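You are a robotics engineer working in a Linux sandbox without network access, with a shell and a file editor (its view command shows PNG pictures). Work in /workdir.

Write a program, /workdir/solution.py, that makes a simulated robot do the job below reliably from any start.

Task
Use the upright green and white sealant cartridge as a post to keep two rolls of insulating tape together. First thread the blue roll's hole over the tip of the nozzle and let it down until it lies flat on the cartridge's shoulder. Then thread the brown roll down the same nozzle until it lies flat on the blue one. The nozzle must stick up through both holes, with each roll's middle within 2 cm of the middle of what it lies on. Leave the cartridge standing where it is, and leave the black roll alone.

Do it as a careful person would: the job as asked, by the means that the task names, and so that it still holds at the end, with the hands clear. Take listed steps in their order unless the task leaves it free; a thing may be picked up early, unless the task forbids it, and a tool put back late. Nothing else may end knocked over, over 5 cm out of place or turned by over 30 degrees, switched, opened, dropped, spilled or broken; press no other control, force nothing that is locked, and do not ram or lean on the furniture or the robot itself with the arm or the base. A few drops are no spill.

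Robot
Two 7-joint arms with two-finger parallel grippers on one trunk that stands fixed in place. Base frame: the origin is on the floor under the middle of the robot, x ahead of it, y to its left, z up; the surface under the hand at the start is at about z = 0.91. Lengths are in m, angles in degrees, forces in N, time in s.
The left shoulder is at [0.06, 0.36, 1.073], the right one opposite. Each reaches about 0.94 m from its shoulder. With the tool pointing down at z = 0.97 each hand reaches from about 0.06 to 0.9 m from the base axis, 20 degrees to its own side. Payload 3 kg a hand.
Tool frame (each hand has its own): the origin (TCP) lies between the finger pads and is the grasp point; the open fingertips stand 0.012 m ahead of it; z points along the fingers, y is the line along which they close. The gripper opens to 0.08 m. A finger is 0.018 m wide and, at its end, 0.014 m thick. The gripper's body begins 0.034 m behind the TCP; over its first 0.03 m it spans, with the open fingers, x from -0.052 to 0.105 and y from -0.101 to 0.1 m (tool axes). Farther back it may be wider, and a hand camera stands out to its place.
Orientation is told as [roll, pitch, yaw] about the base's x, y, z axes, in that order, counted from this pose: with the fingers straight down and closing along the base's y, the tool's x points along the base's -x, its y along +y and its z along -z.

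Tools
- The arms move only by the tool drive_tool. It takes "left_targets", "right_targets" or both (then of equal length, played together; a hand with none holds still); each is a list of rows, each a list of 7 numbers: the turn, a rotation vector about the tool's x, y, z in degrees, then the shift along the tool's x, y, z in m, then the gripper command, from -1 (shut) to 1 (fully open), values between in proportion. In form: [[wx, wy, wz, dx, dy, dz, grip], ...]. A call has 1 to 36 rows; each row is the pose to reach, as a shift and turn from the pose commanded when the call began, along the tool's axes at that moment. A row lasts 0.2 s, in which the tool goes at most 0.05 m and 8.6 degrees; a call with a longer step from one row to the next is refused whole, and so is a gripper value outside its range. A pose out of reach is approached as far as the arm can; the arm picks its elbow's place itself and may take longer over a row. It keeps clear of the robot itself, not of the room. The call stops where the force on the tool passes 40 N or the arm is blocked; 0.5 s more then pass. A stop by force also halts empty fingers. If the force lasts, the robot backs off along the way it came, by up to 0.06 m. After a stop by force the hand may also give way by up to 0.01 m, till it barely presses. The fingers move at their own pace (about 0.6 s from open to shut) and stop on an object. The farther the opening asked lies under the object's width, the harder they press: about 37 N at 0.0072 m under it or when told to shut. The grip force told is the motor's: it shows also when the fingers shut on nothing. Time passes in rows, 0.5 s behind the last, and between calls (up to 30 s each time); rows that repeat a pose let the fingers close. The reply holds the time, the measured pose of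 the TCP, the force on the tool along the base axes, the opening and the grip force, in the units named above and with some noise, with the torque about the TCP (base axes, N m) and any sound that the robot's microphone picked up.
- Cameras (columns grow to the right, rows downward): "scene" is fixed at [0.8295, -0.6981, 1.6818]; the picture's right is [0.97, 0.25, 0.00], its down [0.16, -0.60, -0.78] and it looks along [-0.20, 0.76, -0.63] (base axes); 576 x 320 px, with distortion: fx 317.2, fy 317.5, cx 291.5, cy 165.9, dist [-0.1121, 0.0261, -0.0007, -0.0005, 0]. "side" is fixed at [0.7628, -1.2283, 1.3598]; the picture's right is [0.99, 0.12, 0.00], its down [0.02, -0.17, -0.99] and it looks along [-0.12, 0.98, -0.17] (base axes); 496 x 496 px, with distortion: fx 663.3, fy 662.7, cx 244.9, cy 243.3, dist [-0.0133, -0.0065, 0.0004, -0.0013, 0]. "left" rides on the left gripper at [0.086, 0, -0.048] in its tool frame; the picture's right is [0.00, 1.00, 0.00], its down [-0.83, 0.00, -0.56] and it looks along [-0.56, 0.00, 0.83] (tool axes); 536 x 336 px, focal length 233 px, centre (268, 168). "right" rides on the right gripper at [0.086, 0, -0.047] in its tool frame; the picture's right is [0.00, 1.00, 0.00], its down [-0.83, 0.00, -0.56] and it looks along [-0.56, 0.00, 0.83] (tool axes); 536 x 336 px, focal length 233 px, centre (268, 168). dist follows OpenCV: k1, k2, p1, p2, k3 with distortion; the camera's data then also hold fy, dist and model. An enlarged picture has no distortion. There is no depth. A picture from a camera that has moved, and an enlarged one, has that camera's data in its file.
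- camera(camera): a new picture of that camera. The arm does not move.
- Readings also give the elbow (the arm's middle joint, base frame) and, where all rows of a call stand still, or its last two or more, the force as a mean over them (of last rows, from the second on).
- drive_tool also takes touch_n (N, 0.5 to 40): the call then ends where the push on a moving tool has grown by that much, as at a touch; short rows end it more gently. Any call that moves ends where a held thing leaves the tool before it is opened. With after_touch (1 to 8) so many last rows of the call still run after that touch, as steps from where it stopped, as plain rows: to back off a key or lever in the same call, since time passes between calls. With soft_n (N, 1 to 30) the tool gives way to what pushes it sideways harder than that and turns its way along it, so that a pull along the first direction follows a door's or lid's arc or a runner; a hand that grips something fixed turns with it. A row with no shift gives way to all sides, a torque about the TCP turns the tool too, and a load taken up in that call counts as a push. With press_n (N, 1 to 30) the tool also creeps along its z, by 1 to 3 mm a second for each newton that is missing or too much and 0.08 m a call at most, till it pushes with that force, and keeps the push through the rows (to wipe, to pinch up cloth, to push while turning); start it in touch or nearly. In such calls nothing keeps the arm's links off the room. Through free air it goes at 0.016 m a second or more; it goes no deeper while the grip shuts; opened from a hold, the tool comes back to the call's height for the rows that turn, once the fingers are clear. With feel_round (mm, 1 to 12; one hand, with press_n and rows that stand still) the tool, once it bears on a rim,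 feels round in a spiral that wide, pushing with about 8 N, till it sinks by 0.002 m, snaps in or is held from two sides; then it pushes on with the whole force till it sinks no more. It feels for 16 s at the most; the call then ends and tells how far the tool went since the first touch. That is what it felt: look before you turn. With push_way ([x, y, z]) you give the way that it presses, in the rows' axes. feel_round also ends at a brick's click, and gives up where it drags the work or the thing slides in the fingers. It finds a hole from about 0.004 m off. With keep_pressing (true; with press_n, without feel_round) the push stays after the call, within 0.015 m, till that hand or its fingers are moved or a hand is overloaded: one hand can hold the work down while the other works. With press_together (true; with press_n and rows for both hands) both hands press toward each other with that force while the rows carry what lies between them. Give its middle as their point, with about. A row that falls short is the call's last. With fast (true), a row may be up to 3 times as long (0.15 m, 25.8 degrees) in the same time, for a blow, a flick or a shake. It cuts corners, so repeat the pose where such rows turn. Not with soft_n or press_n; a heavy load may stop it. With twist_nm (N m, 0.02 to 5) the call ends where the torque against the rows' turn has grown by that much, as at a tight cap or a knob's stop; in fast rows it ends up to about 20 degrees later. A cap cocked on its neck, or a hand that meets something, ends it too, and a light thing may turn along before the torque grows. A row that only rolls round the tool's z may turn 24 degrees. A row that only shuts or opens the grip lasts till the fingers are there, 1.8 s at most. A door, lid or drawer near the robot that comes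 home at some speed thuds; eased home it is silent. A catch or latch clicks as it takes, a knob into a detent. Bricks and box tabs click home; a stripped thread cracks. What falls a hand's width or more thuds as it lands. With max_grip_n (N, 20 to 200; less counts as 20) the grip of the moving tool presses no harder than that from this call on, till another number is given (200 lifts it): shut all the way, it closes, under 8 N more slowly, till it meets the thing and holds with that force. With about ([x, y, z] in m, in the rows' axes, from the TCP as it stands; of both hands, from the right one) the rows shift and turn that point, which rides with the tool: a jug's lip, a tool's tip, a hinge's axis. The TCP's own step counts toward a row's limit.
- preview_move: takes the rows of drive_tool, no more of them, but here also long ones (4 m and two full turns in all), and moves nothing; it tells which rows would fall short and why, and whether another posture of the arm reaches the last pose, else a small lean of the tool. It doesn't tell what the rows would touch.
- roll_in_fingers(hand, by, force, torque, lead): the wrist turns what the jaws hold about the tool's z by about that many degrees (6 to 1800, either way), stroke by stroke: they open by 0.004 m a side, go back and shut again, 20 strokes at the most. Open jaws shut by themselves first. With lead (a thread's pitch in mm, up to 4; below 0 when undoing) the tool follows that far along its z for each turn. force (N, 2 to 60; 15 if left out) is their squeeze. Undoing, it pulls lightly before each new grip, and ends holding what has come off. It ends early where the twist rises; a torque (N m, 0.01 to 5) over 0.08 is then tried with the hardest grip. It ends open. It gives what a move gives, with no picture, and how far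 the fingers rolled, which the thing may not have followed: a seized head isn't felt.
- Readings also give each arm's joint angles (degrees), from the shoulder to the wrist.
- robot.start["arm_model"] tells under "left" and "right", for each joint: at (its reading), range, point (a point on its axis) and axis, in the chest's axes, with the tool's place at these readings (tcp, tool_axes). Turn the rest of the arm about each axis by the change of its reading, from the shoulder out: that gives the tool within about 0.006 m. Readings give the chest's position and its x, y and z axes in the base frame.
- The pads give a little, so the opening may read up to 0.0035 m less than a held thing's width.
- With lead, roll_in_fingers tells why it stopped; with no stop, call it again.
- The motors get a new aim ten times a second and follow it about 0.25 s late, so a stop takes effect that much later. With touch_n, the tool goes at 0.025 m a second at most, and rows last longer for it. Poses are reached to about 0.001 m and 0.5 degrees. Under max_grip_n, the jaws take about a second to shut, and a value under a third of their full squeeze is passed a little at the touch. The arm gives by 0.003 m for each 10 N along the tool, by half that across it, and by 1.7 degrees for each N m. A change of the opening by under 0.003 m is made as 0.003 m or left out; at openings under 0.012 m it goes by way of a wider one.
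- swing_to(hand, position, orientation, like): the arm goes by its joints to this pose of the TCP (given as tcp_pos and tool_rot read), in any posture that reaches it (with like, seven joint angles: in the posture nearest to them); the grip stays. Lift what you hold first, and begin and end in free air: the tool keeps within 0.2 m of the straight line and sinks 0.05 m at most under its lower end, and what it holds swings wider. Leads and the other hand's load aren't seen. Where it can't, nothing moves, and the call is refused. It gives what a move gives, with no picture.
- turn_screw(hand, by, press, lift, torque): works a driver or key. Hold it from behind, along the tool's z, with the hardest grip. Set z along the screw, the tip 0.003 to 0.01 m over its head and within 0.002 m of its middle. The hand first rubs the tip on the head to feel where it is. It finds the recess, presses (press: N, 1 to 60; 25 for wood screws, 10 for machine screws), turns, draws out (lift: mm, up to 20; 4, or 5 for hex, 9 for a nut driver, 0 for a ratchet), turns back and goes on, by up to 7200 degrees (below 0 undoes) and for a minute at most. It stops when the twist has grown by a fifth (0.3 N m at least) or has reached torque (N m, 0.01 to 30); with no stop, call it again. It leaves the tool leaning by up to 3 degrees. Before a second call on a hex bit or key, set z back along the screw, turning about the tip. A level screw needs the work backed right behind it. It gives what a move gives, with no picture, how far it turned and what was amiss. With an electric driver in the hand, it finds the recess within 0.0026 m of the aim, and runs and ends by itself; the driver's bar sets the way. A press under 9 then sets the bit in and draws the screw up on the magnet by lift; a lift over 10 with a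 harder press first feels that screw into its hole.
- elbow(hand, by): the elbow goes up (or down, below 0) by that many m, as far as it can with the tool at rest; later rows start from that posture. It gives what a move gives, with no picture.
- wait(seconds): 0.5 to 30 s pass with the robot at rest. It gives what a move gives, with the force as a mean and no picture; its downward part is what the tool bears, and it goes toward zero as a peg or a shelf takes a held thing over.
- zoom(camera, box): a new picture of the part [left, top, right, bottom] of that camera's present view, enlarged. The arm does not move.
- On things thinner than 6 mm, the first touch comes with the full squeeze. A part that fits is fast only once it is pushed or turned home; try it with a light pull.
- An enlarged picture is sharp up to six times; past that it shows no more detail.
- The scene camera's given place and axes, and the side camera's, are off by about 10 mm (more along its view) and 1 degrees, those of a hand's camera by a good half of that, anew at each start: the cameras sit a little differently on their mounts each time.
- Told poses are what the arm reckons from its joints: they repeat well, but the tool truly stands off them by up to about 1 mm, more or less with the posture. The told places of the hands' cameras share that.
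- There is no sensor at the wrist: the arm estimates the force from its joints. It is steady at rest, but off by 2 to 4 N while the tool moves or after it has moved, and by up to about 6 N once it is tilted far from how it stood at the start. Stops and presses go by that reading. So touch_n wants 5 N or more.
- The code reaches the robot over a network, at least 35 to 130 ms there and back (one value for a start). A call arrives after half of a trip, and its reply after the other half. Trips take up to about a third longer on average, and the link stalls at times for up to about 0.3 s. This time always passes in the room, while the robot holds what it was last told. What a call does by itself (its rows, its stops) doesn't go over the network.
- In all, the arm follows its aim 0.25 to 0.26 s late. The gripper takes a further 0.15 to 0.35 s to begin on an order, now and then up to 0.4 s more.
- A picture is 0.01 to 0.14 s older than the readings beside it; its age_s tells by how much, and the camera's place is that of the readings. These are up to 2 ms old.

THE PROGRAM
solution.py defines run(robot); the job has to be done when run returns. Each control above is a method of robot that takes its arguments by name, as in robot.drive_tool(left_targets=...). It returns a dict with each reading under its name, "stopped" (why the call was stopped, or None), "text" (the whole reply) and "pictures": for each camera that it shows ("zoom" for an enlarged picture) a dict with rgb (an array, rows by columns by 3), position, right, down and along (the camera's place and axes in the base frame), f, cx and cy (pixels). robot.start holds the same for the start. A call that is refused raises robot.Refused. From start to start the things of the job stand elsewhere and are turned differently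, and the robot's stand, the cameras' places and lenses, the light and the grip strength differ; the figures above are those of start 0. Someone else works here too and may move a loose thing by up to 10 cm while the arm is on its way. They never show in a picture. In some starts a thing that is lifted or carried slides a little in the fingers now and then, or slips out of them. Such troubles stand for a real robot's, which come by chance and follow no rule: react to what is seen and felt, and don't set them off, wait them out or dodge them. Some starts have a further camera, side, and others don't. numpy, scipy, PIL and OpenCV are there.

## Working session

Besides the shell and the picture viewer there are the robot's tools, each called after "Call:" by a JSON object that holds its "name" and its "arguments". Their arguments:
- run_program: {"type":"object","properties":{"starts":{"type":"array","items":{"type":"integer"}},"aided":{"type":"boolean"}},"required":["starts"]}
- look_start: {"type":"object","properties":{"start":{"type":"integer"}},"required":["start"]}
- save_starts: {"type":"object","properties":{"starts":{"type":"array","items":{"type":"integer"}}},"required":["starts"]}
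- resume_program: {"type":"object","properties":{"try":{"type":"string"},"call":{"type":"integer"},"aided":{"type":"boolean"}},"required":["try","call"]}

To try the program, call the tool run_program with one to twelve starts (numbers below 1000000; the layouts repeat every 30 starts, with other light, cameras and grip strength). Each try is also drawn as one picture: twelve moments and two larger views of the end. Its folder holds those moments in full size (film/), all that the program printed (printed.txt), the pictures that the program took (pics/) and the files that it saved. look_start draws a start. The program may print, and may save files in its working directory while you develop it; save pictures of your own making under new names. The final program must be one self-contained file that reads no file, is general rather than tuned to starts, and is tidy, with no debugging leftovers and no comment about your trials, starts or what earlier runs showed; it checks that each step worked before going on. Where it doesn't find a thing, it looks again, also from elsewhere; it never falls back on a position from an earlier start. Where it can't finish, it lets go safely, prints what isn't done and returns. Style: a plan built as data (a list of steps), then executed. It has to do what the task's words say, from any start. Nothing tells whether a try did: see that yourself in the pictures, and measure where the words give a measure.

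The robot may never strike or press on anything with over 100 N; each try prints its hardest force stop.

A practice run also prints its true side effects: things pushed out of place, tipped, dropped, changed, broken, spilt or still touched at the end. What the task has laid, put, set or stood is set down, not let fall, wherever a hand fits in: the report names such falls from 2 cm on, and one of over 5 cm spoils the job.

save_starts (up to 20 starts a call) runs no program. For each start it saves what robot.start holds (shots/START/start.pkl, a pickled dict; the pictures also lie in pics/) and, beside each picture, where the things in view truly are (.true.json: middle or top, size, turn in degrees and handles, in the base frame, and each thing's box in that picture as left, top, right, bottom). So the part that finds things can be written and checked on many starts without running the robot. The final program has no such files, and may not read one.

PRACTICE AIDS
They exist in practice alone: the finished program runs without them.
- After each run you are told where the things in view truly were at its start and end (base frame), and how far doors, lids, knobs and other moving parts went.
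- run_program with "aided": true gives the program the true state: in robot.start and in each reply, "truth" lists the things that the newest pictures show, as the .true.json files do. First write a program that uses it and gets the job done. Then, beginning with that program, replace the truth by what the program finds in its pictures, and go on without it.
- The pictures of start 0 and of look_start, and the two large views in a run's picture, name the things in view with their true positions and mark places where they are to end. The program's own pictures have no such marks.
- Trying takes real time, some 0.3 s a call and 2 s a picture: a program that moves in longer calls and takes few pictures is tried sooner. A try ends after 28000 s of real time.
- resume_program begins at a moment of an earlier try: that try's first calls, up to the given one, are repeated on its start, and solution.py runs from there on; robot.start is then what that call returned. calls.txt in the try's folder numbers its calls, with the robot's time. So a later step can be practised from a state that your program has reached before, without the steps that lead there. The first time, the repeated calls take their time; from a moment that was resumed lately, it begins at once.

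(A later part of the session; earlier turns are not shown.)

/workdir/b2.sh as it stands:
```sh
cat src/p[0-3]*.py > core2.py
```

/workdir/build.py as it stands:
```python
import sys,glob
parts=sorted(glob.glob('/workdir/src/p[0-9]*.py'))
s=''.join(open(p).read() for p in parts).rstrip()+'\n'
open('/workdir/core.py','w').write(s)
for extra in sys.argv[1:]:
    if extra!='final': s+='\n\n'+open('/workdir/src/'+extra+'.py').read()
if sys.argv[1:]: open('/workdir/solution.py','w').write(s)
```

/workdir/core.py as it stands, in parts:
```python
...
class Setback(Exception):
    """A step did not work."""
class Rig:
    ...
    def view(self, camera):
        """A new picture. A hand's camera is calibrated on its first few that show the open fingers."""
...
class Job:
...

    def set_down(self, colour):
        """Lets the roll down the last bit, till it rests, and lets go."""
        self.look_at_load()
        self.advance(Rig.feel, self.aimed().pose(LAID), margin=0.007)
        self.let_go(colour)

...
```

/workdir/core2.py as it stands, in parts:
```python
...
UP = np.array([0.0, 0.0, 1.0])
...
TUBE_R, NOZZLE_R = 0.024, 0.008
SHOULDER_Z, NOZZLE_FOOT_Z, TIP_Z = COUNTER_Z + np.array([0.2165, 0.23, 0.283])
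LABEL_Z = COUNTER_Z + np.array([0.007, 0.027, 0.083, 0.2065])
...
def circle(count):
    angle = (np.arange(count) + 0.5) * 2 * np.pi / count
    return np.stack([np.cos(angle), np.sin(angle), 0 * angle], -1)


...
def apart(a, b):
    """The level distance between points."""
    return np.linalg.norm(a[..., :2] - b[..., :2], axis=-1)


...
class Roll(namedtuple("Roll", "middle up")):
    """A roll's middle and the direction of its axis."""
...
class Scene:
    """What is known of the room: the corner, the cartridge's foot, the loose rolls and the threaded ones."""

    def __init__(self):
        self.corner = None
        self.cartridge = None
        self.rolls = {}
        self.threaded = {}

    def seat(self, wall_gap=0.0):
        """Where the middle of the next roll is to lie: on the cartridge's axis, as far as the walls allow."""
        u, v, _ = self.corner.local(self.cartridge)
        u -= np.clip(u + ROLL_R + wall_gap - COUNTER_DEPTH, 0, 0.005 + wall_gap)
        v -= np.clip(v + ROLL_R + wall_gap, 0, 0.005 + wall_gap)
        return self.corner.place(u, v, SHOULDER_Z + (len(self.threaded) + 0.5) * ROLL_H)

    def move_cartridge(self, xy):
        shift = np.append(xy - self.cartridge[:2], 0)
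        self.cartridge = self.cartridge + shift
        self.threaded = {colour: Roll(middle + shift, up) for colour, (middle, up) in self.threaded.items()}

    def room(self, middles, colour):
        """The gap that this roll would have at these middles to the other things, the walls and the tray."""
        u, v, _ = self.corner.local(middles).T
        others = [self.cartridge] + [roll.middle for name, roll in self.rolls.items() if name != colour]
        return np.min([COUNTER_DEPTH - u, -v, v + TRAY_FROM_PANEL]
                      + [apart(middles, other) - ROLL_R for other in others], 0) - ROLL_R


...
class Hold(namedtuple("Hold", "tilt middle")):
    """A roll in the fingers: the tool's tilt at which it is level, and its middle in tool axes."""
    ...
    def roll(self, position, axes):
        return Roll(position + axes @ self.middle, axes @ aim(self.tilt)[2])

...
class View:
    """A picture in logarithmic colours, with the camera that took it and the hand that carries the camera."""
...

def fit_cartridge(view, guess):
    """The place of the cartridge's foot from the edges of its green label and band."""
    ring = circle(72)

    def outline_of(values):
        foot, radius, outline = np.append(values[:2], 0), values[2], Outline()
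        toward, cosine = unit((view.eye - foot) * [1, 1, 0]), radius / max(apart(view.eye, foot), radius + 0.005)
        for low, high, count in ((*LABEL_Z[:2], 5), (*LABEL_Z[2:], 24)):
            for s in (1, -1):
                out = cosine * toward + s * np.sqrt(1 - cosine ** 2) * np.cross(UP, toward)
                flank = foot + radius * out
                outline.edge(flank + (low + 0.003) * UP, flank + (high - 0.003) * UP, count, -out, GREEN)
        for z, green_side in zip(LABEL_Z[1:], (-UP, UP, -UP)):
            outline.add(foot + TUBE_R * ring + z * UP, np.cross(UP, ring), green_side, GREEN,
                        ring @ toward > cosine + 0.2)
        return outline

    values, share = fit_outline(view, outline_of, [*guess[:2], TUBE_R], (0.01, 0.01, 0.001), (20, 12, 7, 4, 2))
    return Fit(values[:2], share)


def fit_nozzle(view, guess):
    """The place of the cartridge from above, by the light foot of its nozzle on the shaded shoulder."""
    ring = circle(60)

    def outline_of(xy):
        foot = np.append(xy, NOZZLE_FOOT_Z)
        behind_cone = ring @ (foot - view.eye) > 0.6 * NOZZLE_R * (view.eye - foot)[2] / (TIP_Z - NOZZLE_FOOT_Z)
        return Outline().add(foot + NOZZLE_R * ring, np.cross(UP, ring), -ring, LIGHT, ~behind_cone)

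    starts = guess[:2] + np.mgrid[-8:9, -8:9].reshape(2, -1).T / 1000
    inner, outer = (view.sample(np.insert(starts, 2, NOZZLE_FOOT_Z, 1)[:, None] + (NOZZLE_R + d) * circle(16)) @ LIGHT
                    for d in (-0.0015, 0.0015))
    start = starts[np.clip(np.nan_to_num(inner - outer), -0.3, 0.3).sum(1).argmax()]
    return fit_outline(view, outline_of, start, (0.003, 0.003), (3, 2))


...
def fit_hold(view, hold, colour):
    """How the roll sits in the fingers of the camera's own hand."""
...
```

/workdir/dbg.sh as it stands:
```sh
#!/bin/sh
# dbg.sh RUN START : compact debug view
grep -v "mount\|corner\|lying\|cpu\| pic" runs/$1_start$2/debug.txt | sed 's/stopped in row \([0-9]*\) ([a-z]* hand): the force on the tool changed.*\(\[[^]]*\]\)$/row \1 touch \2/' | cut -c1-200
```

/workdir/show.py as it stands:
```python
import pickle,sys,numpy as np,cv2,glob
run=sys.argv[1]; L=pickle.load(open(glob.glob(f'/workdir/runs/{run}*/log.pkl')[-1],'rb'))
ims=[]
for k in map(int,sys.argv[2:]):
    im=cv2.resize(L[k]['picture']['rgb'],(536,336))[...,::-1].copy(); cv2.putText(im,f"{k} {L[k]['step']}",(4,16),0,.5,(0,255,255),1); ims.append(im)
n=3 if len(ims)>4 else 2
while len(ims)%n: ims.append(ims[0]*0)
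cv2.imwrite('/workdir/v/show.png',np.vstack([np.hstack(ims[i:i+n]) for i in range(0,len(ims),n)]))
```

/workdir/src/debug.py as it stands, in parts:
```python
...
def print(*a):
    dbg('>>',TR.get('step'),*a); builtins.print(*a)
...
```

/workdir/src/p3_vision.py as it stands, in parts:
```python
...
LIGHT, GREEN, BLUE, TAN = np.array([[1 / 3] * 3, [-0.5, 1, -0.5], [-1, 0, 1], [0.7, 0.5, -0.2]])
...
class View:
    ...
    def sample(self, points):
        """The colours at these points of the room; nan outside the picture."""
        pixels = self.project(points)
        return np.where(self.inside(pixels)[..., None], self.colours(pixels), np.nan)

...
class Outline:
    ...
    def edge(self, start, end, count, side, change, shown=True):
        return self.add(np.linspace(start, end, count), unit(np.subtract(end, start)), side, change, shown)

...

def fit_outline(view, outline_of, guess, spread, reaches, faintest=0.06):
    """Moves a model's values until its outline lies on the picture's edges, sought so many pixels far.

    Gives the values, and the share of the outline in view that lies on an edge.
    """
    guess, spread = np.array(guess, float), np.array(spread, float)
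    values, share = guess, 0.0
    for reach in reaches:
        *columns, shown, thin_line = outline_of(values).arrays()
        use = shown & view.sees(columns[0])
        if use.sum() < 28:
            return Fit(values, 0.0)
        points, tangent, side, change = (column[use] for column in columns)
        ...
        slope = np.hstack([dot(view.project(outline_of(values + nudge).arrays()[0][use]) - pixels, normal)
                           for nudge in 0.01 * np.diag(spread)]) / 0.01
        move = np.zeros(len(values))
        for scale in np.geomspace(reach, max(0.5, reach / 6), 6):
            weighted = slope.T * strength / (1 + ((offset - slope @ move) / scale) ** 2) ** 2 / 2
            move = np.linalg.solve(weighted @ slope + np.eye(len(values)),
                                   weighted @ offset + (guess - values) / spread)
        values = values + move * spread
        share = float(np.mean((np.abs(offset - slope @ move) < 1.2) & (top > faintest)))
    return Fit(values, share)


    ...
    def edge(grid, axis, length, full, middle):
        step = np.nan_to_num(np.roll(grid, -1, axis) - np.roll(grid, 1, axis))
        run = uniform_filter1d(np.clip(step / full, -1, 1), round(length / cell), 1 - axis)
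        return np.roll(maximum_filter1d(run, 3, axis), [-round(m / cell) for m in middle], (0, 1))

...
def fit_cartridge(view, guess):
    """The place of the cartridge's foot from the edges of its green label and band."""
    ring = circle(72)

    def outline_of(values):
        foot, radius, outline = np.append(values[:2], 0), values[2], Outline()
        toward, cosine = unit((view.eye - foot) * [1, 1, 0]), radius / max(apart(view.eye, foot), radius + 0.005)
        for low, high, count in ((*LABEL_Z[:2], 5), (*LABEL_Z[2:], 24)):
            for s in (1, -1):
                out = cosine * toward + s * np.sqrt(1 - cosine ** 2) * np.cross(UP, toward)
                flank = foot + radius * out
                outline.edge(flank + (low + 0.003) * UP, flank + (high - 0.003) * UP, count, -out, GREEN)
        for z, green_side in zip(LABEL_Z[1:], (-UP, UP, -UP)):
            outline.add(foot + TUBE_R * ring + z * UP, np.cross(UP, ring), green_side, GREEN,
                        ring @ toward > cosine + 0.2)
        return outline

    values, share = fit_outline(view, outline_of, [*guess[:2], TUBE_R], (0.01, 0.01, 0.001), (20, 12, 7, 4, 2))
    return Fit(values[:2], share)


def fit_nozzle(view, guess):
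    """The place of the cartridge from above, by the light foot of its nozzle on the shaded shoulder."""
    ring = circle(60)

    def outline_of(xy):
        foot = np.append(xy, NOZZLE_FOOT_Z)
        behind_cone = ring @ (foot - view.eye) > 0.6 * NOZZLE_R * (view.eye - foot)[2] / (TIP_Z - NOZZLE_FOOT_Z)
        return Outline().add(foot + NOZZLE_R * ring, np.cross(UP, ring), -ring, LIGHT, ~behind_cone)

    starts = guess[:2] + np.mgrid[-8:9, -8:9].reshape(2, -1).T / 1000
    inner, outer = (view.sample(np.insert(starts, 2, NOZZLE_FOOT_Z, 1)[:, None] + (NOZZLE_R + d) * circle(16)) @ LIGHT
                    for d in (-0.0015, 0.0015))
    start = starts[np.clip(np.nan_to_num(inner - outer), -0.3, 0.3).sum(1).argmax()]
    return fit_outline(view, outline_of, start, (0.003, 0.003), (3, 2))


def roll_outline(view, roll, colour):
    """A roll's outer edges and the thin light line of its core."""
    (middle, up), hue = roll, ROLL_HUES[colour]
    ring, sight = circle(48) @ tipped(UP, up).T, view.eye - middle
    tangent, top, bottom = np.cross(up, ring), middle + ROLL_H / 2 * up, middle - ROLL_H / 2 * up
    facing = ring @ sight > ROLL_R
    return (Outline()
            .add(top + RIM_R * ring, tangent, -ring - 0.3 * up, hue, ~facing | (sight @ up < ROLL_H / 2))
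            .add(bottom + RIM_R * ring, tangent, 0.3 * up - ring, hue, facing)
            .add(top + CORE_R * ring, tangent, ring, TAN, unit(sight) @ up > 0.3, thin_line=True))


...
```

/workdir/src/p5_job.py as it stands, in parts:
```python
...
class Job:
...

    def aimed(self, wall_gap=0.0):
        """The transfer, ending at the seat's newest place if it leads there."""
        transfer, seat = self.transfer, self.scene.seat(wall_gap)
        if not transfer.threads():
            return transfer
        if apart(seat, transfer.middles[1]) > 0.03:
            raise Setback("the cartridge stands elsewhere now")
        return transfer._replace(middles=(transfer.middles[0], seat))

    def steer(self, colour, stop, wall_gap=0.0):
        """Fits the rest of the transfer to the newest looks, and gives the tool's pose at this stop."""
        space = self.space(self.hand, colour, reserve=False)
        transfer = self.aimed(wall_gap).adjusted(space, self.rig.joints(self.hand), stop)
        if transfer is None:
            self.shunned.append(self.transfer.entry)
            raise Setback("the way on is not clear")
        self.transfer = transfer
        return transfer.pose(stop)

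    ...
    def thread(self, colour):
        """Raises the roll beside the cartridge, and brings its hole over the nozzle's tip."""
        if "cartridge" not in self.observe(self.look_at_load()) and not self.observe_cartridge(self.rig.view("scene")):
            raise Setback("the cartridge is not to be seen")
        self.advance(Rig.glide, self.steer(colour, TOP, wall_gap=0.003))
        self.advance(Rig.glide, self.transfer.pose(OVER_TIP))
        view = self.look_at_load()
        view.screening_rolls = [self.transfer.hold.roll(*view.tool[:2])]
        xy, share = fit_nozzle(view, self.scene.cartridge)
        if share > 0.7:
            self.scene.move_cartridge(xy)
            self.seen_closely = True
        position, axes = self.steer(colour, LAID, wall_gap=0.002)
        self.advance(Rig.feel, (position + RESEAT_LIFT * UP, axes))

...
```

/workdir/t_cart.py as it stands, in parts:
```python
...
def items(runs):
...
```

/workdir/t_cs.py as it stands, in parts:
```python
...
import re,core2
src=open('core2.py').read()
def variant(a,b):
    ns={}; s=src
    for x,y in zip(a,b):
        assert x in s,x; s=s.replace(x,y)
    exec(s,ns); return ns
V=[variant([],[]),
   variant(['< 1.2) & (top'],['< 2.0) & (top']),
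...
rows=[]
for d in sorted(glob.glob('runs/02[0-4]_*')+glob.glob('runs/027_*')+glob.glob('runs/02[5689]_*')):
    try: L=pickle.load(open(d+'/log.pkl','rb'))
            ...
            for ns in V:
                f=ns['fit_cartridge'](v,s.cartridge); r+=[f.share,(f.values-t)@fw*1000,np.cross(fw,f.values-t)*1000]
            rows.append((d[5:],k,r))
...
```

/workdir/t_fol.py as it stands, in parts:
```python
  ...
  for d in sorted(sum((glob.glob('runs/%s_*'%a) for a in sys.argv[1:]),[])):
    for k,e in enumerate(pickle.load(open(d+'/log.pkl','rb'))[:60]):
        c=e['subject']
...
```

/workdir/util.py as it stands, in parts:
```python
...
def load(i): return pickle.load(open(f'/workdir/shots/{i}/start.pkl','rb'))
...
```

View /workdir/v/show.png

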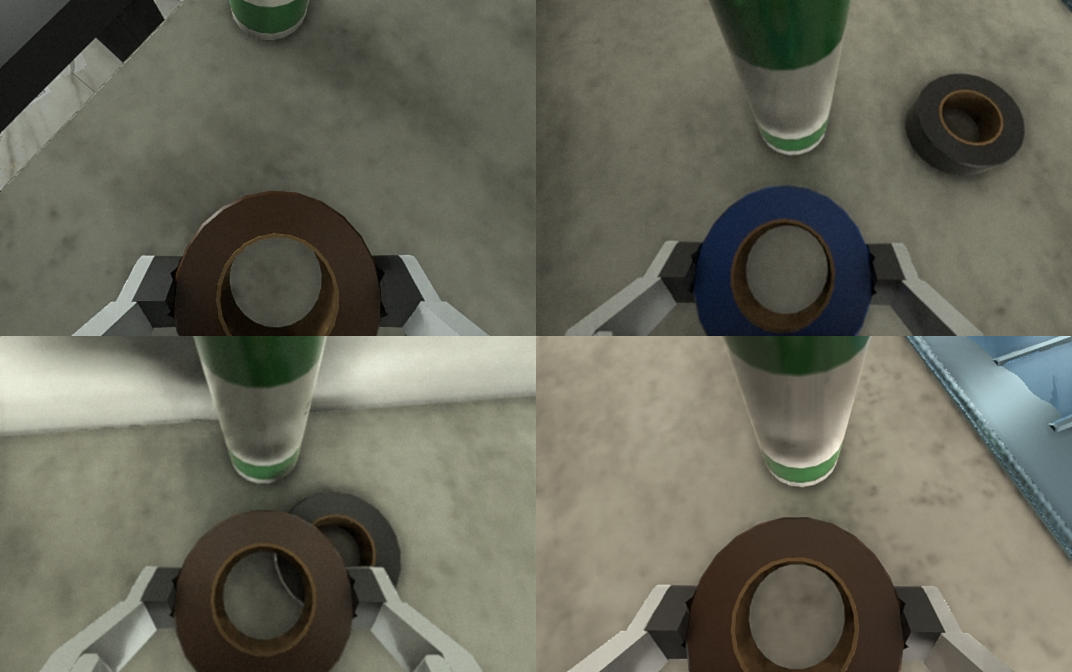

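```bash
cd /workdir && export OMP_NUM_THREADS=1 && python3 - <<'E'
p='src/p3_vision.py'; s=open(p).read()
s=s.replace('''def fit_outline(view, outline_of, guess, spread, reaches, faintest=0.06):
    """Moves a model's values until its outline lies on the picture's edges, sought so many pixels far.

    Gives the values, and the share of the outline in view that lies on an edge.
''','''def fit_outline(view, outline_of, guess, spread, reaches, faintest=0.06, slack=0.0):
    """Moves a model's values until its outline lies on the picture's edges, sought so many pixels far.

    Gives the values, and the share of the outline in view that lies on an edge, to about a pixel or the slack.
''')
s=s.replace('''        share = float(np.mean((np.abs(offset - slope @ move) < 1.2) & (top > faintest)))
''','''        tolerance = np.maximum(slack * view.focal[0] / np.linalg.norm(points - view.eye, axis=1), 1.2)
        share = float(np.mean((np.abs(offset - slope @ move) < tolerance) & (top > faintest)))
''')
s=s.replace('''    values, share = fit_outline(view, outline_of, [*guess[:2], TUBE_R], (0.01, 0.01, 0.001), (20, 12, 7, 4, 2))
''','''    values, share = fit_outline(view, outline_of, [*guess[:2], TUBE_R], (0.01, 0.01, 0.001), (20, 12, 7, 4, 2),
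                                slack=0.0012)
''')
open(p,'w').write(s)
E
sh b2.sh; python3 - <<'E'
s=open('/workdir/t_cs.py').read()
a=s.index('V=[variant'); b=s.index('rows=[]')
s=s[:a]+'''V=[variant(['slack=0.0012'],['slack=0']),variant([],[]),
   variant(['zip(LABEL_Z[1:], (-UP, UP, -UP))'],['zip(LABEL_Z, (UP, -UP, UP, -UP))'])]
'''+s[b:]
s=s.replace("np.cross(fw,f.values-t)","(fw[0]*(f.values-t)[1]-fw[1]*(f.values-t)[0])")
open('/workdir/t_cs.py','w').write(s)
E
python3 t_cs.py
```

```text
192
0 share pct [0.   0.42 0.46 0.5  0.57 0.7 ] fwd -0.31 1.0 4.93 side 0.75
1 share pct [0.   0.62 0.65 0.67 0.72 0.78] fwd -0.31 1.0 4.93 side 0.75
2 share pct [0.56 0.66 0.71 0.74 0.78 0.82] fwd -0.24 1.0 4.82 side 0.75
021_start23 17 [ 0.   -0.38  0.13  0.   -0.38  0.13  0.82 -0.96  0.27]
024_start58 13 [0.38 0.13 0.74 0.66 0.13 0.74 0.76 0.18 0.47]
029_start307 24 [0.4   nan  nan 0.66  nan  nan 0.72  nan  nan]
020_start15 34 [ 0.41 -0.56  1.68  0.62 -0.56  1.68  0.72 -0.44  1.44]
024_start58 19 [0.42 0.2  0.79 0.65 0.2  0.79 0.77 0.18 0.58]
026_start220 15 [0.43  nan  nan 0.72  nan  nan 0.8   nan  nan]
024_start58 7 [ 0.43 -0.21  0.59  0.54 -0.21  0.59  0.66 -0.19  0.4 ]
029_start307 8 [0.44  nan  nan 0.7   nan  nan 0.73  nan  nan]
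020_start15 24 [ 0.45 -0.41  1.16  0.67 -0.41  1.16  0.78 -0.31  0.99]
024_start18 22 [ 0.46 -0.6   0.33  0.8  -0.6   0.33  0.84 -0.67  0.12]
026_start220 7 [0.46  nan  nan 0.73  nan  nan 0.8   nan  nan]
025_start205 7 [0.47  nan  nan 0.78  nan  nan 0.84  nan  nan]
025_start205 21 [0.47  nan  nan 0.82  nan  nan 0.89  nan  nan]
029_start306 21 [0.47  nan  nan 0.77  nan  nan 0.82  nan  nan]
```

```bash
cd /workdir && export OMP_NUM_THREADS=1 && cat > t_cs2.py <<'E'
from t_fol import *
from collections import defaultdict
src=open('core2.py').read()
def variant(a,b):
    ns={}; s=src
    for x,y in zip(a,b):
        assert x in s,x; s=s.replace(x,y)
    exec(s,ns); return ns
V=[variant(['slack=0.0012'],['slack=0']),
   variant(['zip(LABEL_Z[1:], (-UP, UP, -UP))'],['zip(LABEL_Z, (UP, -UP, UP, -UP))'])]
G=defaultdict(list)
for d in sorted(glob.glob('runs/02[0-4]_*')+glob.glob('runs/027_*')):
    try: L=pickle.load(open(d+'/log.pkl','rb'))
    except: continue
    t=None
    for k,e in enumerate(L[:45]):
        T=[x for x in (e['truth'] or []) if 'cartridge' in x['name']]
        if T: t=np.array(T[0]['centre'][:2])
        if t is None or e['step']=='set_down' or e['step']=='carry': continue
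        v=View(e['picture'],e['tool'],e['mount'])
        v.screening_rolls=[Roll(*r) for r in e['threaded'].values()]
        if e['held'] and e['tool']: v.screening_rolls+=[Hold(*e['hold']).roll(*e['tool'][:2])]
        g=t+np.random.default_rng(k).normal(0,.003,2)
        close=v.eye[2]<SHOULDER_Z and apart(v.eye,t)<.16
        r=[]
        for ns in V:
            f=ns['fit_cartridge'](v,g); r+=[f.share,np.linalg.norm(f.values-t)*1000]
        G[(e['step'],e['camera']=='scene',close)].append((r,d[5:],k))
np.set_printoptions(precision=2)
for key,rows in sorted(G.items()):
    R=np.array([r[0] for r in rows]); print(key,len(R))
    for i in range(2):
        ok=R[:,2*i]>=.5
        if ok.any(): print('    ',i,'seen %.2f'%ok.mean(),'err pct50/90/99/max',np.percentile(R[ok,2*i+1],[50,90,99,100]))
    if key[2]:
        for r in sorted([r for r in rows if r[0][2]>=.5],key=lambda r:-r[0][3])[:3]: print('        ',np.array(r[0]),r[1:])
E
python3 t_cs2.py
```

```text
('approach', False, np.False_) 388
     0 seen 0.38 err pct50/90/99/max [2.22 6.31 8.36 8.63]
     1 seen 0.42 err pct50/90/99/max [2.05 6.04 8.41 8.65]
('approach', False, np.True_) 112
     0 seen 0.62 err pct50/90/99/max [1.48 2.98 6.03 6.37]
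     1 seen 0.76 err pct50/90/99/max [1.2  2.66 6.38 6.57]
         [0.   5.68 0.56 6.57] ('021_start19', 27)
         [0.71 6.37 0.72 6.35] ('021_start19', 37)
         [0.51 5.86 0.66 5.59] ('021_start19', 36)
('approach', True, np.False_) 106
     0 seen 0.92 err pct50/90/99/max [ 5.34 10.61 17.97 18.46]
     1 seen 0.94 err pct50/90/99/max [ 4.95 10.69 18.15 18.59]
('choose', False, np.False_) 31
     0 seen 0.90 err pct50/90/99/max [1.37 2.5  2.69 2.7 ]
     1 seen 0.84 err pct50/90/99/max [1.73 2.62 2.68 2.7 ]
('find', False, np.False_) 62
     0 seen 0.77 err pct50/90/99/max [1.25 4.32 7.9  8.12]
     1 seen 0.79 err pct50/90/99/max [1.26 4.67 7.97 8.19]
('find', False, np.True_) 1
('find', True, np.False_) 8
     0 seen 0.75 err pct50/90/99/max [ 5.23 10.08 13.68 14.08]
     1 seen 1.00 err pct50/90/99/max [ 5.03 13.44 14.01 14.07]
('inspect', False, np.False_) 99
     0 seen 0.47 err pct50/90/99/max [ 1.9   5.61 20.62 22.44]
     1 seen 0.41 err pct50/90/99/max [ 1.8  18.08 22.55 22.65]
('inspect', False, np.True_) 2
     0 seen 0.50 err pct50/90/99/max [1.25 1.25 1.25 1.25]
     1 seen 0.50 err pct50/90/99/max [1.29 1.29 1.29 1.29]
         [0.53 1.25 0.57 1.29] ('027_start216', 8)
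('survey', False, np.False_) 92
     0 seen 0.96 err pct50/90/99/max [ 5.57 11.37 13.53 13.62]
     1 seen 0.96 err pct50/90/99/max [ 5.6  11.27 13.81 14.94]
('survey', True, np.False_) 46
     0 seen 1.00 err pct50/90/99/max [18.17 34.36 42.57 42.57]
     1 seen 1.00 err pct50/90/99/max [18.74 32.68 43.69 43.69]
('thread', False, np.False_) 82
('thread', False, np.True_) 88
     0 seen 0.89 err pct50/90/99/max [0.82 1.88 4.56 4.93]
     1 seen 1.00 err pct50/90/99/max [0.8  1.78 4.35 4.8 ]
         [0.66 4.93 0.8  4.8 ] ('021_start19', 39)
         [0.5  4.45 0.74 4.28] ('021_start19', 31)
         [0.63 3.88 0.71 3.88] ('021_start24', 16)
('thread', True, np.False_) 4
     0 seen 1.00 err pct50/90/99/max [7.32 7.81 7.88 7.89]
     1 seen 1.00 err pct50/90/99/max [7.15 7.34 7.38 7.39]
```

```bash
cd /workdir && python3 - <<'E'
p='src/p3_vision.py'; s=open(p).read()
s=s.replace('zip(LABEL_Z[1:], (-UP, UP, -UP))','zip(LABEL_Z, (UP, -UP, UP, -UP))')
open(p,'w').write(s)
p='src/p5_job.py'; s=open(p).read()
old='''            raise Setback("the cartridge is not to be seen")
'''
assert old in s
s=s.replace(old,'''            raise self.dead_end("the cartridge is not to be seen")
''')
s=s.replace('''            self.shunned.append(self.transfer.entry)
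            raise Setback("the way on is not clear")
''','''            raise self.dead_end("the way on is not clear")
''')
s=s.replace('''            self.shunned.append(self.transfer.entry)
            raise Setback(f"the {self.hand} hand met something on its way")
''','''            raise self.dead_end(f"the {self.hand} hand met something on its way")
''')
s=s.replace('''    def aimed(self, wall_gap=0.0):
''','''    def dead_end(self, reason):
        """A setback after which the next transfer had better go another way."""
        self.shunned.append(self.transfer.entry)
        return Setback(reason)

    def aimed(self, wall_gap=0.0):
''')
open(p,'w').write(s)
E
sh b2.sh; python3 build.py debug; for s in 301 307 308; do echo == $s; ./dbg.sh 029 $s | grep -B6 -A3 ">>.*Setback" | cut -c1-180; done
```

```text
== 301
PLAN r0 cost 7.8 112>112 RELAY shift [ 58.9 -13.3  92. ] n=7 foot [0.  3.5] lean 0 entry [ 35.8   5.3 -16.4  98.6   1.5  76.4  86.5]
     roll brown @[ 614.1 -157.4  919.5] 0
     roll brown @[ 614.7 -157.6  919.5] 0
     search brown 0.85 @[ 649.  -103.   919.5] 0
     roll brown @[ 649.  -103.   919.5] 0
     cart 0.28 [626.6 -18. ]
>> approach Setback: the brown roll lies differently now
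  grip 0.080 t=85.4 w 80.0 F 0.0 z 950.8 [-0.3  0.   0.3] [ 0.  -0.2  0.3] gap 22.5
PLAN r52 cost 11.9 60>82 post n=9 foot [  9.  -20.1] lean 0 entry [ 13.1 -13.1  -2.2 130.8  62.3  41.7  89.3]
   drift [ 22.4  -3.9  -7.2 115.7  31.8  58.   88. ] [ 6.3  0.  -6.1 -0.2 -0.6 -0.   0.6]
--
  grip 0.056 t=107.4 w 67.5 F 23.1 z 924.9 [ 0.1  0.4 -0.4] [ 0.6  0.4 -0.8] gap 16.8
     HOLD 0.87 [ 2.3 -0.2 -4.7] 51.4 err @[654.5 -94.3 955.2] 1
     HOLD 0.93 [ 2.3 -0.2 -4.7] 51.6 err @[ 616.9 -102.3  954.7] 0
     cart 0.64 [629.4 -12.8]
   STOP thread 112.3 drive_tool stopped in row 6 (right hand): the held thing left the tool; the commanded pose is now the measured one [-1.7  0.7 -0.8] 
      q [ 14.5   3.7   1.5 118.4  62.9  53.3  75.5]
>> thread Setback: the brown roll slipped out of the fingers
  grip 0.080 t=113.7 w 80.0 F 0.1 z 1102.9 [-1.7  0.7 -0.8] [-1.1  0.9 -0.9] gap 58.3
     search brown 0.99 @[616.5 -94.7 919.5] 0
     roll brown @[616.5 -94.7 919.5] 0
== 307
     HOLD 0.75 [ 3.2  0.1 -5.5] 52.5 err @[ 912.3 -208.6 1147.9] 0
  grip 0.080 t=35.0 w 80.0 F 0.0 z 1143.2 [-1.   0.1  0.1] [-1.3 -1.2 -0.7] gap 15.3
     search blue 0.00 @[ 905.1 -202.5 1148.4] 21
     roll blue @[ 913.  -205.3 1134.7] 11
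     cart 0.50 [ 917.5 -197.6]
ACCEPT? blue [-4.5 -7.7 -1.3] tilt 11.2
>> judge Setback: the blue roll does not lie flat and centred on its seat
PLAN r52 cost 12.8 -3>0 post n=7 foot [0.  1.2] lean 0 entry [ -11.1   11.4   21.4  103.7  -35.9   11.  -132.6]
     roll blue @[ 913.7 -204.8 1133.6] 11
     cart 0.52 [ 917.9 -196.3]
== 308
     roll blue @[849.6 311.5 919.5] 0
     cart 0.81 [793.  423.3]
  grip 0.056 t=22.6 w 67.0 F 32.4 z 925.7 [-2.3 -1.5 -1.2] [-2.1 -1.6 -1.1] gap 23.1
     HOLD 0.89 [ 2.  -0.  -6.1] 50.7 err @[849.5 311.4 953.9] 1
     HOLD 0.64 [ -6.5  -1.3 -30.2] 43.0 err @[773.9 331.2 930. ] 8
     cart 0.71 [792.8 424.6]
>> thread Setback: the way on is not clear
   STOP thread 26.2 drive_tool stopped in row 1 (left hand): the held thing left the tool; the commanded pose is now the measured one [-1.  -0.8 -0.5] 
      q [ 12.2  38.2   1.   85.9 -56.5  69.6 -62. ]
  grip 0.080 t=27.6 w 80.0 F 0.0 z 960.9 [-1.  -0.8 -0.5] [-0.9 -0.7 -0.4] gap 35.1
```

```bash
cd /workdir && grep -v "mount\|lying\|cpu" runs/029_start307/debug.txt | sed -n 1,75p | cut -c1-170; python3 show.py 029_start307 8 9 10 11
```

```text
 pic0 scene survey t=0.0
 pic1 right survey t=0.0
 pic2 left survey t=0.0
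     corner 0.74 [347.6  65.5   0.6] gaps [ 41.5 279.3]
     cart 0.49 [ 918.1 -194.3]
     cart 0.74 [ 917.9 -215.4]
PLAN r52 cost 18.7 20>-5 post n=9 foot [  9.  -18.1] lean 0 entry [  -6.7  -33.8   41.3  153.  -110.4   -6.5  -46.8]
 pic3 right approach t=9.6
     roll blue @[418.1 -51.3 919.5] 0
     corner 1.00 [347.6  62.4   0.1] gaps [ 38.9 271. ]
 pic4 right approach t=11.9
     roll blue @[418.7 -50.3 919.5] 0
     corner 1.00 [347.6  63.8  -0.1] gaps [ 38.  270.6]
 pic5 right approach t=13.8
     roll blue @[418.3 -50.6 919.5] 0
     corner 1.00 [347.6  63.8  -0.2] gaps [ 37.6 269.7]
 pic6 scene approach t=13.8
     cart 0.68 [ 914.4 -208.7]
  grip 0.056 t=17.9 w 67.0 F 27.0 z 925.2 [-1.4 -0.5 -1.5] [-1.5 -0.6 -1.5] gap 22.1
 pic7 right carry t=19.1
     HOLD 0.83 [ 3.2 -0.  -5.6] 52.0 err @[419.3 -51.  954.7] 0
 pic8 right thread t=23.4
     HOLD 0.82 [ 3.2  0.1 -5.3] 51.3 err @[ 823.4 -202.5  953.8] 1
     cart 0.44 [ 916.9 -196. ]
     corner 0.75 [344.5  63.8  -0.2] gaps [ 34.5 269.6]
 pic9 right thread t=27.6
     HOLD 0.52 [ 3.1  0.  -5.8] 52.3 err @[ 911.8 -207.  1217.5] 1
     nozzle 0.25 [ 905.4 -212.6]
 pic10 right set_down t=32.1
     HOLD 0.75 [ 3.2  0.1 -5.5] 52.5 err @[ 912.3 -208.6 1147.9] 0
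  grip 0.080 t=35.0 w 80.0 F 0.0 z 1143.2 [-1.   0.1  0.1] [-1.3 -1.2 -0.7] gap 15.3
 pic11 right inspect t=38.1
     search blue 0.00 @[ 905.1 -202.5 1148.4] 21
     roll blue @[ 913.  -205.3 1134.7] 11
     cart 0.50 [ 917.5 -197.6]
ACCEPT? blue [-4.5 -7.7 -1.3] tilt 11.2
>> judge Setback: the blue roll does not lie flat and centred on its seat
PLAN r52 cost 12.8 -3>0 post n=7 foot [0.  1.2] lean 0 entry [ -11.1   11.4   21.4  103.7  -35.9   11.  -132.6]
 pic12 right approach t=40.5
     roll blue @[ 913.7 -204.8 1133.6] 11
     cart 0.52 [ 917.9 -196.3]
 pic13 right approach t=42.2
     roll blue @[ 913.5 -205.3 1134.5] 12
     cart 0.39 [ 917.5 -197. ]
 pic14 right approach t=43.8
     roll blue @[ 913.2 -205.4 1135.9] 13
 pic15 scene approach t=43.8
     cart 0.34 [ 917.4 -207.3]
  grip 0.056 t=47.6 w 67.0 F 27.5 z 1141.6 [-0.9  0.1 -1.3] [-0.8  0.2 -1.2] gap 15.5
 pic16 right carry t=48.6
     HOLD 0.74 [ 3.   0.  -6.6] 51.5 err @[ 914.3 -205.7 1147. ] 14
 pic17 right set_down t=49.9
     HOLD 0.75 [ 3.   0.  -6.6] 51.8 err @[ 913.9 -196.2 1148.5] 0
  grip 0.080 t=52.8 w 80.0 F 0.0 z 1142.7 [-0.4 -0.7 -1.7] [-0.5 -1.  -1.9] gap 13.0
 pic18 right inspect t=55.9
     roll blue @[ 915.2 -196.8 1134.6] 2
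     cart 0.56 [ 917.9 -197.5]
ACCEPT? blue [-2.7  0.7 -1.4] tilt 2.1
PLAN r52 cost 16.2 -60>-5 post n=9 foot [  9.  -20.1] lean 0 entry [ 21.6 -16.4  15.7 129.7 -48.3  79.1 -68.2]
 pic19 right approach t=62.9
     roll brown @[ 542.5 -290.7  919.5] 0
     cart 0.48 [ 914.7 -193.6]
 pic20 right approach t=65.5
     roll brown @[ 543.1 -291.5  919.5] 0
 pic21 right approach t=67.2
     roll brown @[ 543.3 -292.1  919.5] 0
 pic22 scene approach t=67.2
     cart 0.68 [ 915.3 -207.4]
  grip 0.056 t=71.4 w 66.4 F 26.8 z 925.6 [ 0.7 -0.3 -1.3] [ 0.6 -0.3 -1.4] gap 22.9
 pic23 right carry t=72.6
     HOLD 0.83 [ 2.8  0.1 -5.6] 52.6 err @[ 543.5 -292.8  955.6] 1
 pic24 right thread t=75.8
     HOLD 0.81 [ 2.7  0.  -5.5] 51.3 err @[ 825.5 -189.   953.1] 1
     cart 0.40 [ 917.  -195.9]
     corner 0.73 [345.2  63.8  -0.3] gaps [ 30.8 258. ]
```

View /workdir/v/show.png

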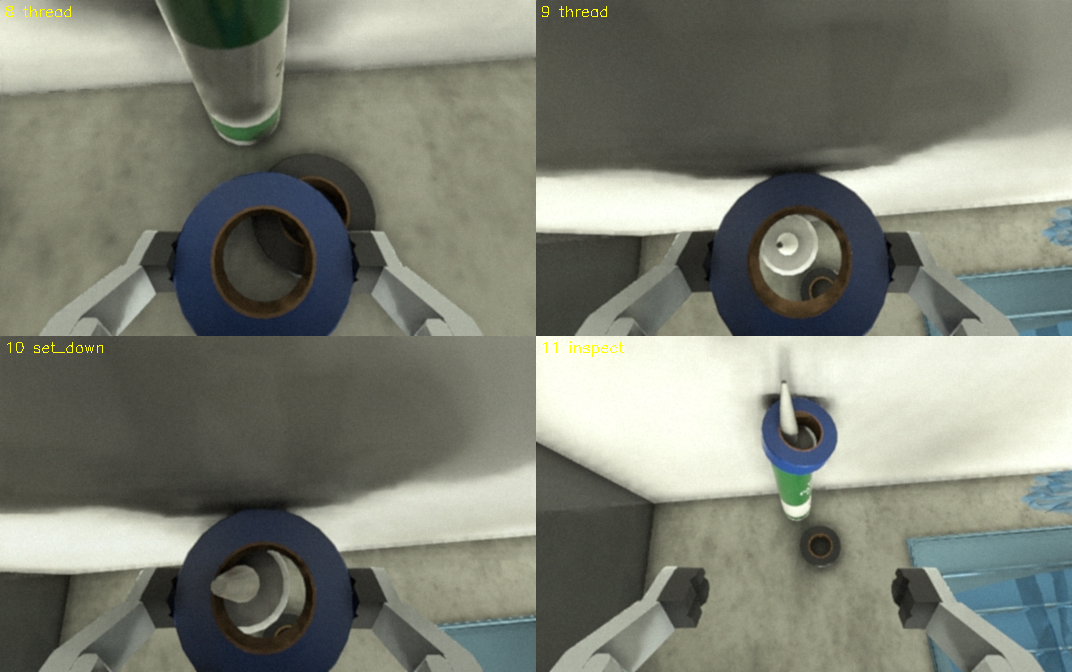

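```bash
cd /workdir && export OMP_NUM_THREADS=1 && cat > t_nz2.py <<'E'
from t_fol import *
src=open('core2.py').read()
def variant(a,b):
    ns={}; s=src
    for x,y in zip(a,b):
        assert x in s,x; s=s.replace(x,y)
    exec(s,ns); return ns
V=[variant([],[]),variant(['np.mgrid[-8:9, -8:9]'],['np.mgrid[-14:15, -14:15]'])]
rows=[]
import re
for d in sorted(glob.glob('runs/02[0-9]_*')):
    try: L=pickle.load(open(d+'/log.pkl','rb'))
    except: continue
    n=0
    for k,e in enumerate(L):
        if e['step']=='thread' and e['tool'] and e['tool'][0][2]>1.15 and n<3:
            n+=1; v=View(e['picture'],e['tool'],e['mount']); h=fit_hold(v,Hold(*e['hold']),e['held']).values
            v.screening_rolls=[h.roll(*e['tool'][:2])]
            r=[]
            for ns in V:
                f=ns['fit_nozzle'](v,e['cartridge']); r+=[f.share,*((f.values-e['cartridge'][:2])*1000)]
            rows.append((d[5:],k,e['held'],r))
R=np.array([r[3] for r in rows]); print(len(R)); np.set_printoptions(precision=2)
for i in range(2): print('found',(R[:,3*i]>.7).mean(),np.percentile(R[:,3*i],[2,5,10,25,50]))
for r in rows:
    x=np.array(r[3])
    if np.hypot(*(x[1:3]-x[4:6]))>1 or x[3]<=.7 or np.hypot(*x[4:6])>3: print(r[:3],x)
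E
python3 t_nz2.py
```

```text
182
found 0.9615384615384616 [0.45 0.78 0.83 0.88 0.98]
found 0.945054945054945 [0.28 0.7  0.83 0.88 0.98]
('021_start22', 38, 'brown') [ 0.57 -0.15 -1.54  0.57 -0.15 -1.54]
('021_start23', 19, 'brown') [ 0.  4. -4.  0.  4. -4.]
('022_start22', 31, 'brown') [ 0.65  0.11 -1.21  0.65  0.11 -1.21]
('024_start18', 14, 'blue') [ 0.8  -0.59 -0.86  0.42 -5.24 10.54]
('028_start224', 8, 'blue') [  0.82   0.99   0.18   0.31 -11.48   7.09]
('028_start224', 17, 'brown') [ 0. -2. -1.  0. -2. -1.]
('028_start227', 25, 'blue') [ 0.  0. -1.  0.  0. -1.]
('028_start228', 8, 'blue') [  0.81  -2.07   1.89   0.24  12.98 -11.23]
('029_start305', 8, 'blue') [ 0.87  1.02  0.36  0.43 -4.94 12.9 ]
('029_start307', 9, 'blue') [ 0.25 -8.64 -4.65  0.9   2.41 11.28]
('029_start309', 17, 'brown') [ 0.7  -0.27  0.1   0.7  -0.27  0.1 ]
```

```bash
cd /workdir && export OMP_NUM_THREADS=1 && python3 - <<'E'
p='src/p3_vision.py'; s=open(p).read()
old=s[s.index("    starts = guess[:2] + np.mgrid[-8:9, -8:9]"):s.index("def roll_outline")]
new='''    def fit_within(millimetres):
        starts = guess[:2] + (np.mgrid[:2 * millimetres + 1, :2 * millimetres + 1].reshape(2, -1).T - millimetres) / 1000
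        feet = np.insert(starts, 2, NOZZLE_FOOT_Z, 1)[:, None]
        inner, outer = (view.sample(feet + (NOZZLE_R + d) * circle(16)) @ LIGHT for d in (-0.0015, 0.0015))
        start = starts[np.clip(np.nan_to_num(inner - outer), -0.3, 0.3).sum(1).argmax()]
        return fit_outline(view, outline_of, start, (0.003, 0.003), (3, 2))

    return max(map(fit_within, (8, 14)), key=by_share)


'''
new=new.replace('''        starts = guess[:2] + (np.mgrid[:2 * millimetres + 1, :2 * millimetres + 1].reshape(2, -1).T - millimetres) / 1000
''','''        starts = guess[:2] + np.mgrid[-reach:reach:0.001, -reach:reach:0.001].reshape(2, -1).T
''').replace('fit_within(millimetres)','fit_within(reach)').replace('(8, 14)','(0.008, 0.015)')
s=s.replace(old,new); open(p,'w').write(s)
E
sh b2.sh; sed -i "s/^V=\[variant.*/V=[variant(['(0.008, 0.015)), key'],['(0.008,)), key']),variant([],[])]/" t_nz2.py; python3 t_nz2.py; python3 build.py debug
```

```text
182
found 0.9615384615384616 [0.45 0.78 0.83 0.88 0.98]
found 0.967032967032967 [0.62 0.8  0.84 0.88 0.98]
('021_start22', 38, 'brown') [ 0.57 -0.15 -1.54  0.57 -0.15 -1.54]
('021_start23', 19, 'brown') [ 0.  4. -4.  0.  4. -4.]
('022_start22', 31, 'brown') [ 0.65  0.11 -1.21  0.65  0.11 -1.21]
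('028_start224', 17, 'brown') [ 0. -2. -1.  0. -2. -1.]
('028_start227', 25, 'blue') [ 0.  0. -1.  0.  0. -1.]
('029_start307', 9, 'blue') [ 0.25 -8.64 -4.65  0.9   2.41 11.28]
('029_start309', 17, 'brown') [ 0.7  -0.27  0.1   0.7  -0.27  0.1 ]
```

Call:
{"name": "run_program", "arguments": {"starts": [312,313,314,315,316,317,318,319,320,321,322,323]}}

```text
start 312: the program ran to its end; ended at 150 s after 111 calls; force stops 0; side effects: none; picture: runs/030_start312/film.png
truly, at the start (base frame, m): roll of insulating tape middle [0.636, -0.149, 0.919], turned 157.0 degrees; caulk cartridge middle [0.793, -0.255, 1.051], turned -64.0 degrees; roll of insulating tape middle [0.587, -0.277, 0.919], turned -158.0 degrees
truly, at the end (base frame, m): roll of insulating tape middle [0.793, -0.255, 1.136], turned 111.0 degrees; caulk cartridge middle [0.793, -0.255, 1.051], turned -64.0 degrees; roll of insulating tape middle [0.792, -0.255, 1.155], turned 178.0 degrees; roll of insulating tape middle [0.628, -0.458, 0.919], turned -135.0 degrees
Setback: the blue roll slipped out of the fingers
Setback: the blue roll slipped out of the fingers
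Setback: the blue roll slipped out of the fingers
Setback: the blue roll slipped out of the fingers
Done: both rolls lie on the cartridge, with the nozzle through their holes.

start 313: the program ran to its end; ended at 91 s after 65 calls; force stops 0; side effects: none; picture: runs/030_start313/film.png
truly, at the start (base frame, m): roll of insulating tape middle [0.712, -0.064, 0.919], turned -117.0 degrees; caulk cartridge middle [0.697, 0.033, 1.051], turned -36.0 degrees; roll of insulating tape middle [0.48, -0.111, 0.919], turned 147.0 degrees
truly, at the end (base frame, m): roll of insulating tape middle [0.697, 0.032, 1.136], turned -101.0 degrees; caulk cartridge middle [0.697, 0.033, 1.051], turned -36.0 degrees; roll of insulating tape middle [0.698, 0.031, 1.155], turned 98.0 degrees; roll of insulating tape middle [0.739, -0.18, 0.919], turned -90.0 degrees
Setback: the brown roll slipped out of the fingers
Done: both rolls lie on the cartridge, with the nozzle through their holes.

start 314: the program ran to its end; ended at 70 s after 52 calls; force stops 0; side effects: none; picture: runs/030_start314/film.png
truly, at the start (base frame, m): roll of insulating tape middle [0.711, 0.189, 0.919], turned 116.0 degrees; caulk cartridge middle [0.862, 0.117, 1.051], turned 3.0 degrees; roll of insulating tape middle [0.809, -0.12, 0.919], turned 158.0 degrees
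truly, at the end (base frame, m): roll of insulating tape middle [0.862, 0.115, 1.136], turned 86.0 degrees; caulk cartridge middle [0.862, 0.117, 1.051], turned 3.0 degrees; roll of insulating tape middle [0.862, 0.117, 1.155], turned -152.0 degrees; roll of insulating tape middle [0.85, 0.013, 0.919], turned -90.0 degrees
Done: both rolls lie on the cartridge, with the nozzle through their holes.

start 315: the program ran to its end; ended at 117 s after 85 calls; force stops 0; side effects: none; picture: runs/030_start315/film.png
truly, at the start (base frame, m): roll of insulating tape middle [0.635, 0.081, 0.919], turned -152.0 degrees; caulk cartridge middle [0.891, 0.14, 1.051], turned 113.0 degrees; roll of insulating tape middle [0.528, -0.139, 0.919], turned 172.0 degrees
truly, at the end (base frame, m): roll of insulating tape middle [0.891, 0.14, 1.136], turned 170.0 degrees; caulk cartridge middle [0.891, 0.14, 1.051], turned 113.0 degrees; roll of insulating tape middle [0.891, 0.139, 1.155], turned -116.0 degrees; roll of insulating tape middle [0.878, -0.03, 0.919], turned -90.0 degrees
Setback: the blue roll slipped out of the fingers
Setback: the blue roll slipped out of the fingers
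Done: both rolls lie on the cartridge, with the nozzle through their holes.

start 316: the program ran to its end; ended at 134 s after 79 calls; force stops 0; side effects: none; picture: runs/030_start316/film.png
truly, at the start (base frame, m): roll of insulating tape middle [0.904, 0.084, 0.919], turned -146.0 degrees; caulk cartridge middle [0.886, -0.063, 1.051], turned 6.0 degrees; roll of insulating tape middle [0.798, -0.043, 0.919], turned 139.0 degrees
truly, at the end (base frame, m): roll of insulating tape middle [0.886, -0.063, 1.136], turned -138.0 degrees; caulk cartridge middle [0.886, -0.063, 1.051], turned 6.0 degrees; roll of insulating tape middle [0.886, -0.063, 1.155], turned 133.0 degrees; roll of insulating tape middle [1.05, -0.125, 0.919], turned -90.0 degrees
Done: both rolls lie on the cartridge, with the nozzle through their holes.

start 317: the program ran to its end; ended at 190 s after 127 calls; force stops 0; side effects: none; picture: runs/030_start317/film.png
truly, at the start (base frame, m): roll of insulating tape middle [0.857, 0.035, 0.919], turned 22.0 degrees; caulk cartridge middle [0.661, 0.036, 1.051], turned -19.0 degrees; roll of insulating tape middle [0.631, -0.077, 0.919], turned -45.0 degrees
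truly, at the end (base frame, m): roll of insulating tape middle [0.662, 0.035, 1.136], turned 57.0 degrees; caulk cartridge middle [0.661, 0.036, 1.051], turned -19.0 degrees; roll of insulating tape middle [0.662, 0.035, 1.155], turned -48.0 degrees; roll of insulating tape middle [0.886, -0.08, 0.919], turned -90.0 degrees
Setback: the brown roll slipped out of the fingers
Setback: the brown roll slipped out of the fingers
Setback: the brown roll slipped out of the fingers
Setback: the brown roll slipped out of the fingers
Setback: the brown roll slipped out of the fingers
Done: both rolls lie on the cartridge, with the nozzle through their holes.

start 318: the program ran to its end; ended at 73 s after 54 calls; force stops 0; side effects: none; picture: runs/030_start318/film.png
truly, at the start (base frame, m): roll of insulating tape middle [0.787, 0.011, 0.919], turned 7.0 degrees; caulk cartridge middle [0.877, -0.109, 1.051], turned -92.0 degrees; roll of insulating tape middle [0.63, -0.186, 0.919], turned -89.0 degrees
truly, at the end (base frame, m): roll of insulating tape middle [0.877, -0.108, 1.136], turned -13.0 degrees; caulk cartridge middle [0.877, -0.109, 1.051], turned -92.0 degrees; roll of insulating tape middle [0.876, -0.108, 1.155], turned -49.0 degrees; roll of insulating tape middle [0.828, -0.303, 0.919], turned -135.0 degrees
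Done: both rolls lie on the cartridge, with the nozzle through their holes.

start 319: the program ran to its end; ended at 179 s after 88 calls; force stops 0; side effects: none; picture: runs/030_start319/film.png
truly, at the start (base frame, m): roll of insulating tape middle [0.735, 0.123, 0.919], turned -128.0 degrees; caulk cartridge middle [0.598, -0.034, 1.051], turned 163.0 degrees; roll of insulating tape middle [0.496, -0.038, 0.919], turned -64.0 degrees
truly, at the end (base frame, m): roll of insulating tape middle [0.598, -0.035, 1.136], turned -106.0 degrees; caulk cartridge middle [0.598, -0.034, 1.051], turned 163.0 degrees; roll of insulating tape middle [0.597, -0.034, 1.155], turned -75.0 degrees
Setback: the blue roll lies differently now
Done: both rolls lie on the cartridge, with the nozzle through their holes.

start 320: the program ran to its end; ended at 128 s after 88 calls; force stops 0; side effects: none; picture: runs/030_start320/film.png
truly, at the start (base frame, m): roll of insulating tape middle [0.432, 0.0, 0.919], turned 163.0 degrees; caulk cartridge middle [0.863, -0.073, 1.051], turned -94.0 degrees; roll of insulating tape middle [0.503, -0.125, 0.919], turned -131.0 degrees
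truly, at the end (base frame, m): roll of insulating tape middle [0.863, -0.073, 1.136], turned -159.0 degrees; caulk cartridge middle [0.863, -0.073, 1.051], turned -94.0 degrees; roll of insulating tape middle [0.863, -0.075, 1.155], turned -85.0 degrees; roll of insulating tape middle [0.769, -0.08, 0.919], turned -90.0 degrees
Setback: the brown roll slipped out of the fingers
Setback: the brown roll slipped out of the fingers
Done: both rolls lie on the cartridge, with the nozzle through their holes.

start 321: the program ran to its end; ended at 80 s after 56 calls; force stops 0; side effects: none; picture: runs/030_start321/film.png
truly, at the start (base frame, m): roll of insulating tape middle [0.648, 0.096, 0.919], turned 156.0 degrees; caulk cartridge middle [0.874, 0.02, 1.051], turned -32.0 degrees; roll of insulating tape middle [0.603, -0.167, 0.919], turned 178.0 degrees
truly, at the end (base frame, m): roll of insulating tape middle [0.873, 0.019, 1.136], turned 162.0 degrees; caulk cartridge middle [0.874, 0.02, 1.051], turned -32.0 degrees; roll of insulating tape middle [0.873, 0.02, 1.155], turned -95.0 degrees; roll of insulating tape middle [0.81, -0.08, 0.919], turned -90.0 degrees
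Done: both rolls lie on the cartridge, with the nozzle through their holes.

start 322: the program ran to its end; ended at 101 s after 71 calls; force stops 0; side effects: none; picture: runs/030_start322/film.png
truly, at the start (base frame, m): roll of insulating tape middle [0.724, 0.271, 0.919], turned 118.0 degrees; caulk cartridge middle [0.82, 0.383, 1.051], turned 171.0 degrees; roll of insulating tape middle [0.628, 0.038, 0.919], turned -39.0 degrees
truly, at the end (base frame, m): roll of insulating tape middle [0.82, 0.381, 1.136], turned 110.0 degrees; caulk cartridge middle [0.82, 0.383, 1.051], turned 171.0 degrees; roll of insulating tape middle [0.819, 0.38, 1.155], turned 32.0 degrees; roll of insulating tape middle [0.873, 0.12, 0.919], turned -90.0 degrees
Done: both rolls lie on the cartridge, with the nozzle through their holes.

start 323: the program ran to its end; ended at 97 s after 59 calls; force stops 0; side effects: none; picture: runs/030_start323/film.png
truly, at the start (base frame, m): roll of insulating tape middle [0.837, 0.099, 0.919], turned -53.0 degrees; caulk cartridge middle [0.482, -0.021, 1.051], turned -153.0 degrees; roll of insulating tape middle [0.678, -0.208, 0.919], turned -115.0 degrees
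truly, at the end (base frame, m): roll of insulating tape middle [0.481, -0.02, 1.136], turned 4.0 degrees; caulk cartridge middle [0.482, -0.021, 1.051], turned -153.0 degrees; roll of insulating tape middle [0.48, -0.019, 1.155], turned 115.0 degrees; roll of insulating tape middle [0.834, -0.13, 0.919], turned -90.0 degrees
Done: both rolls lie on the cartridge, with the nozzle through their holes.
```

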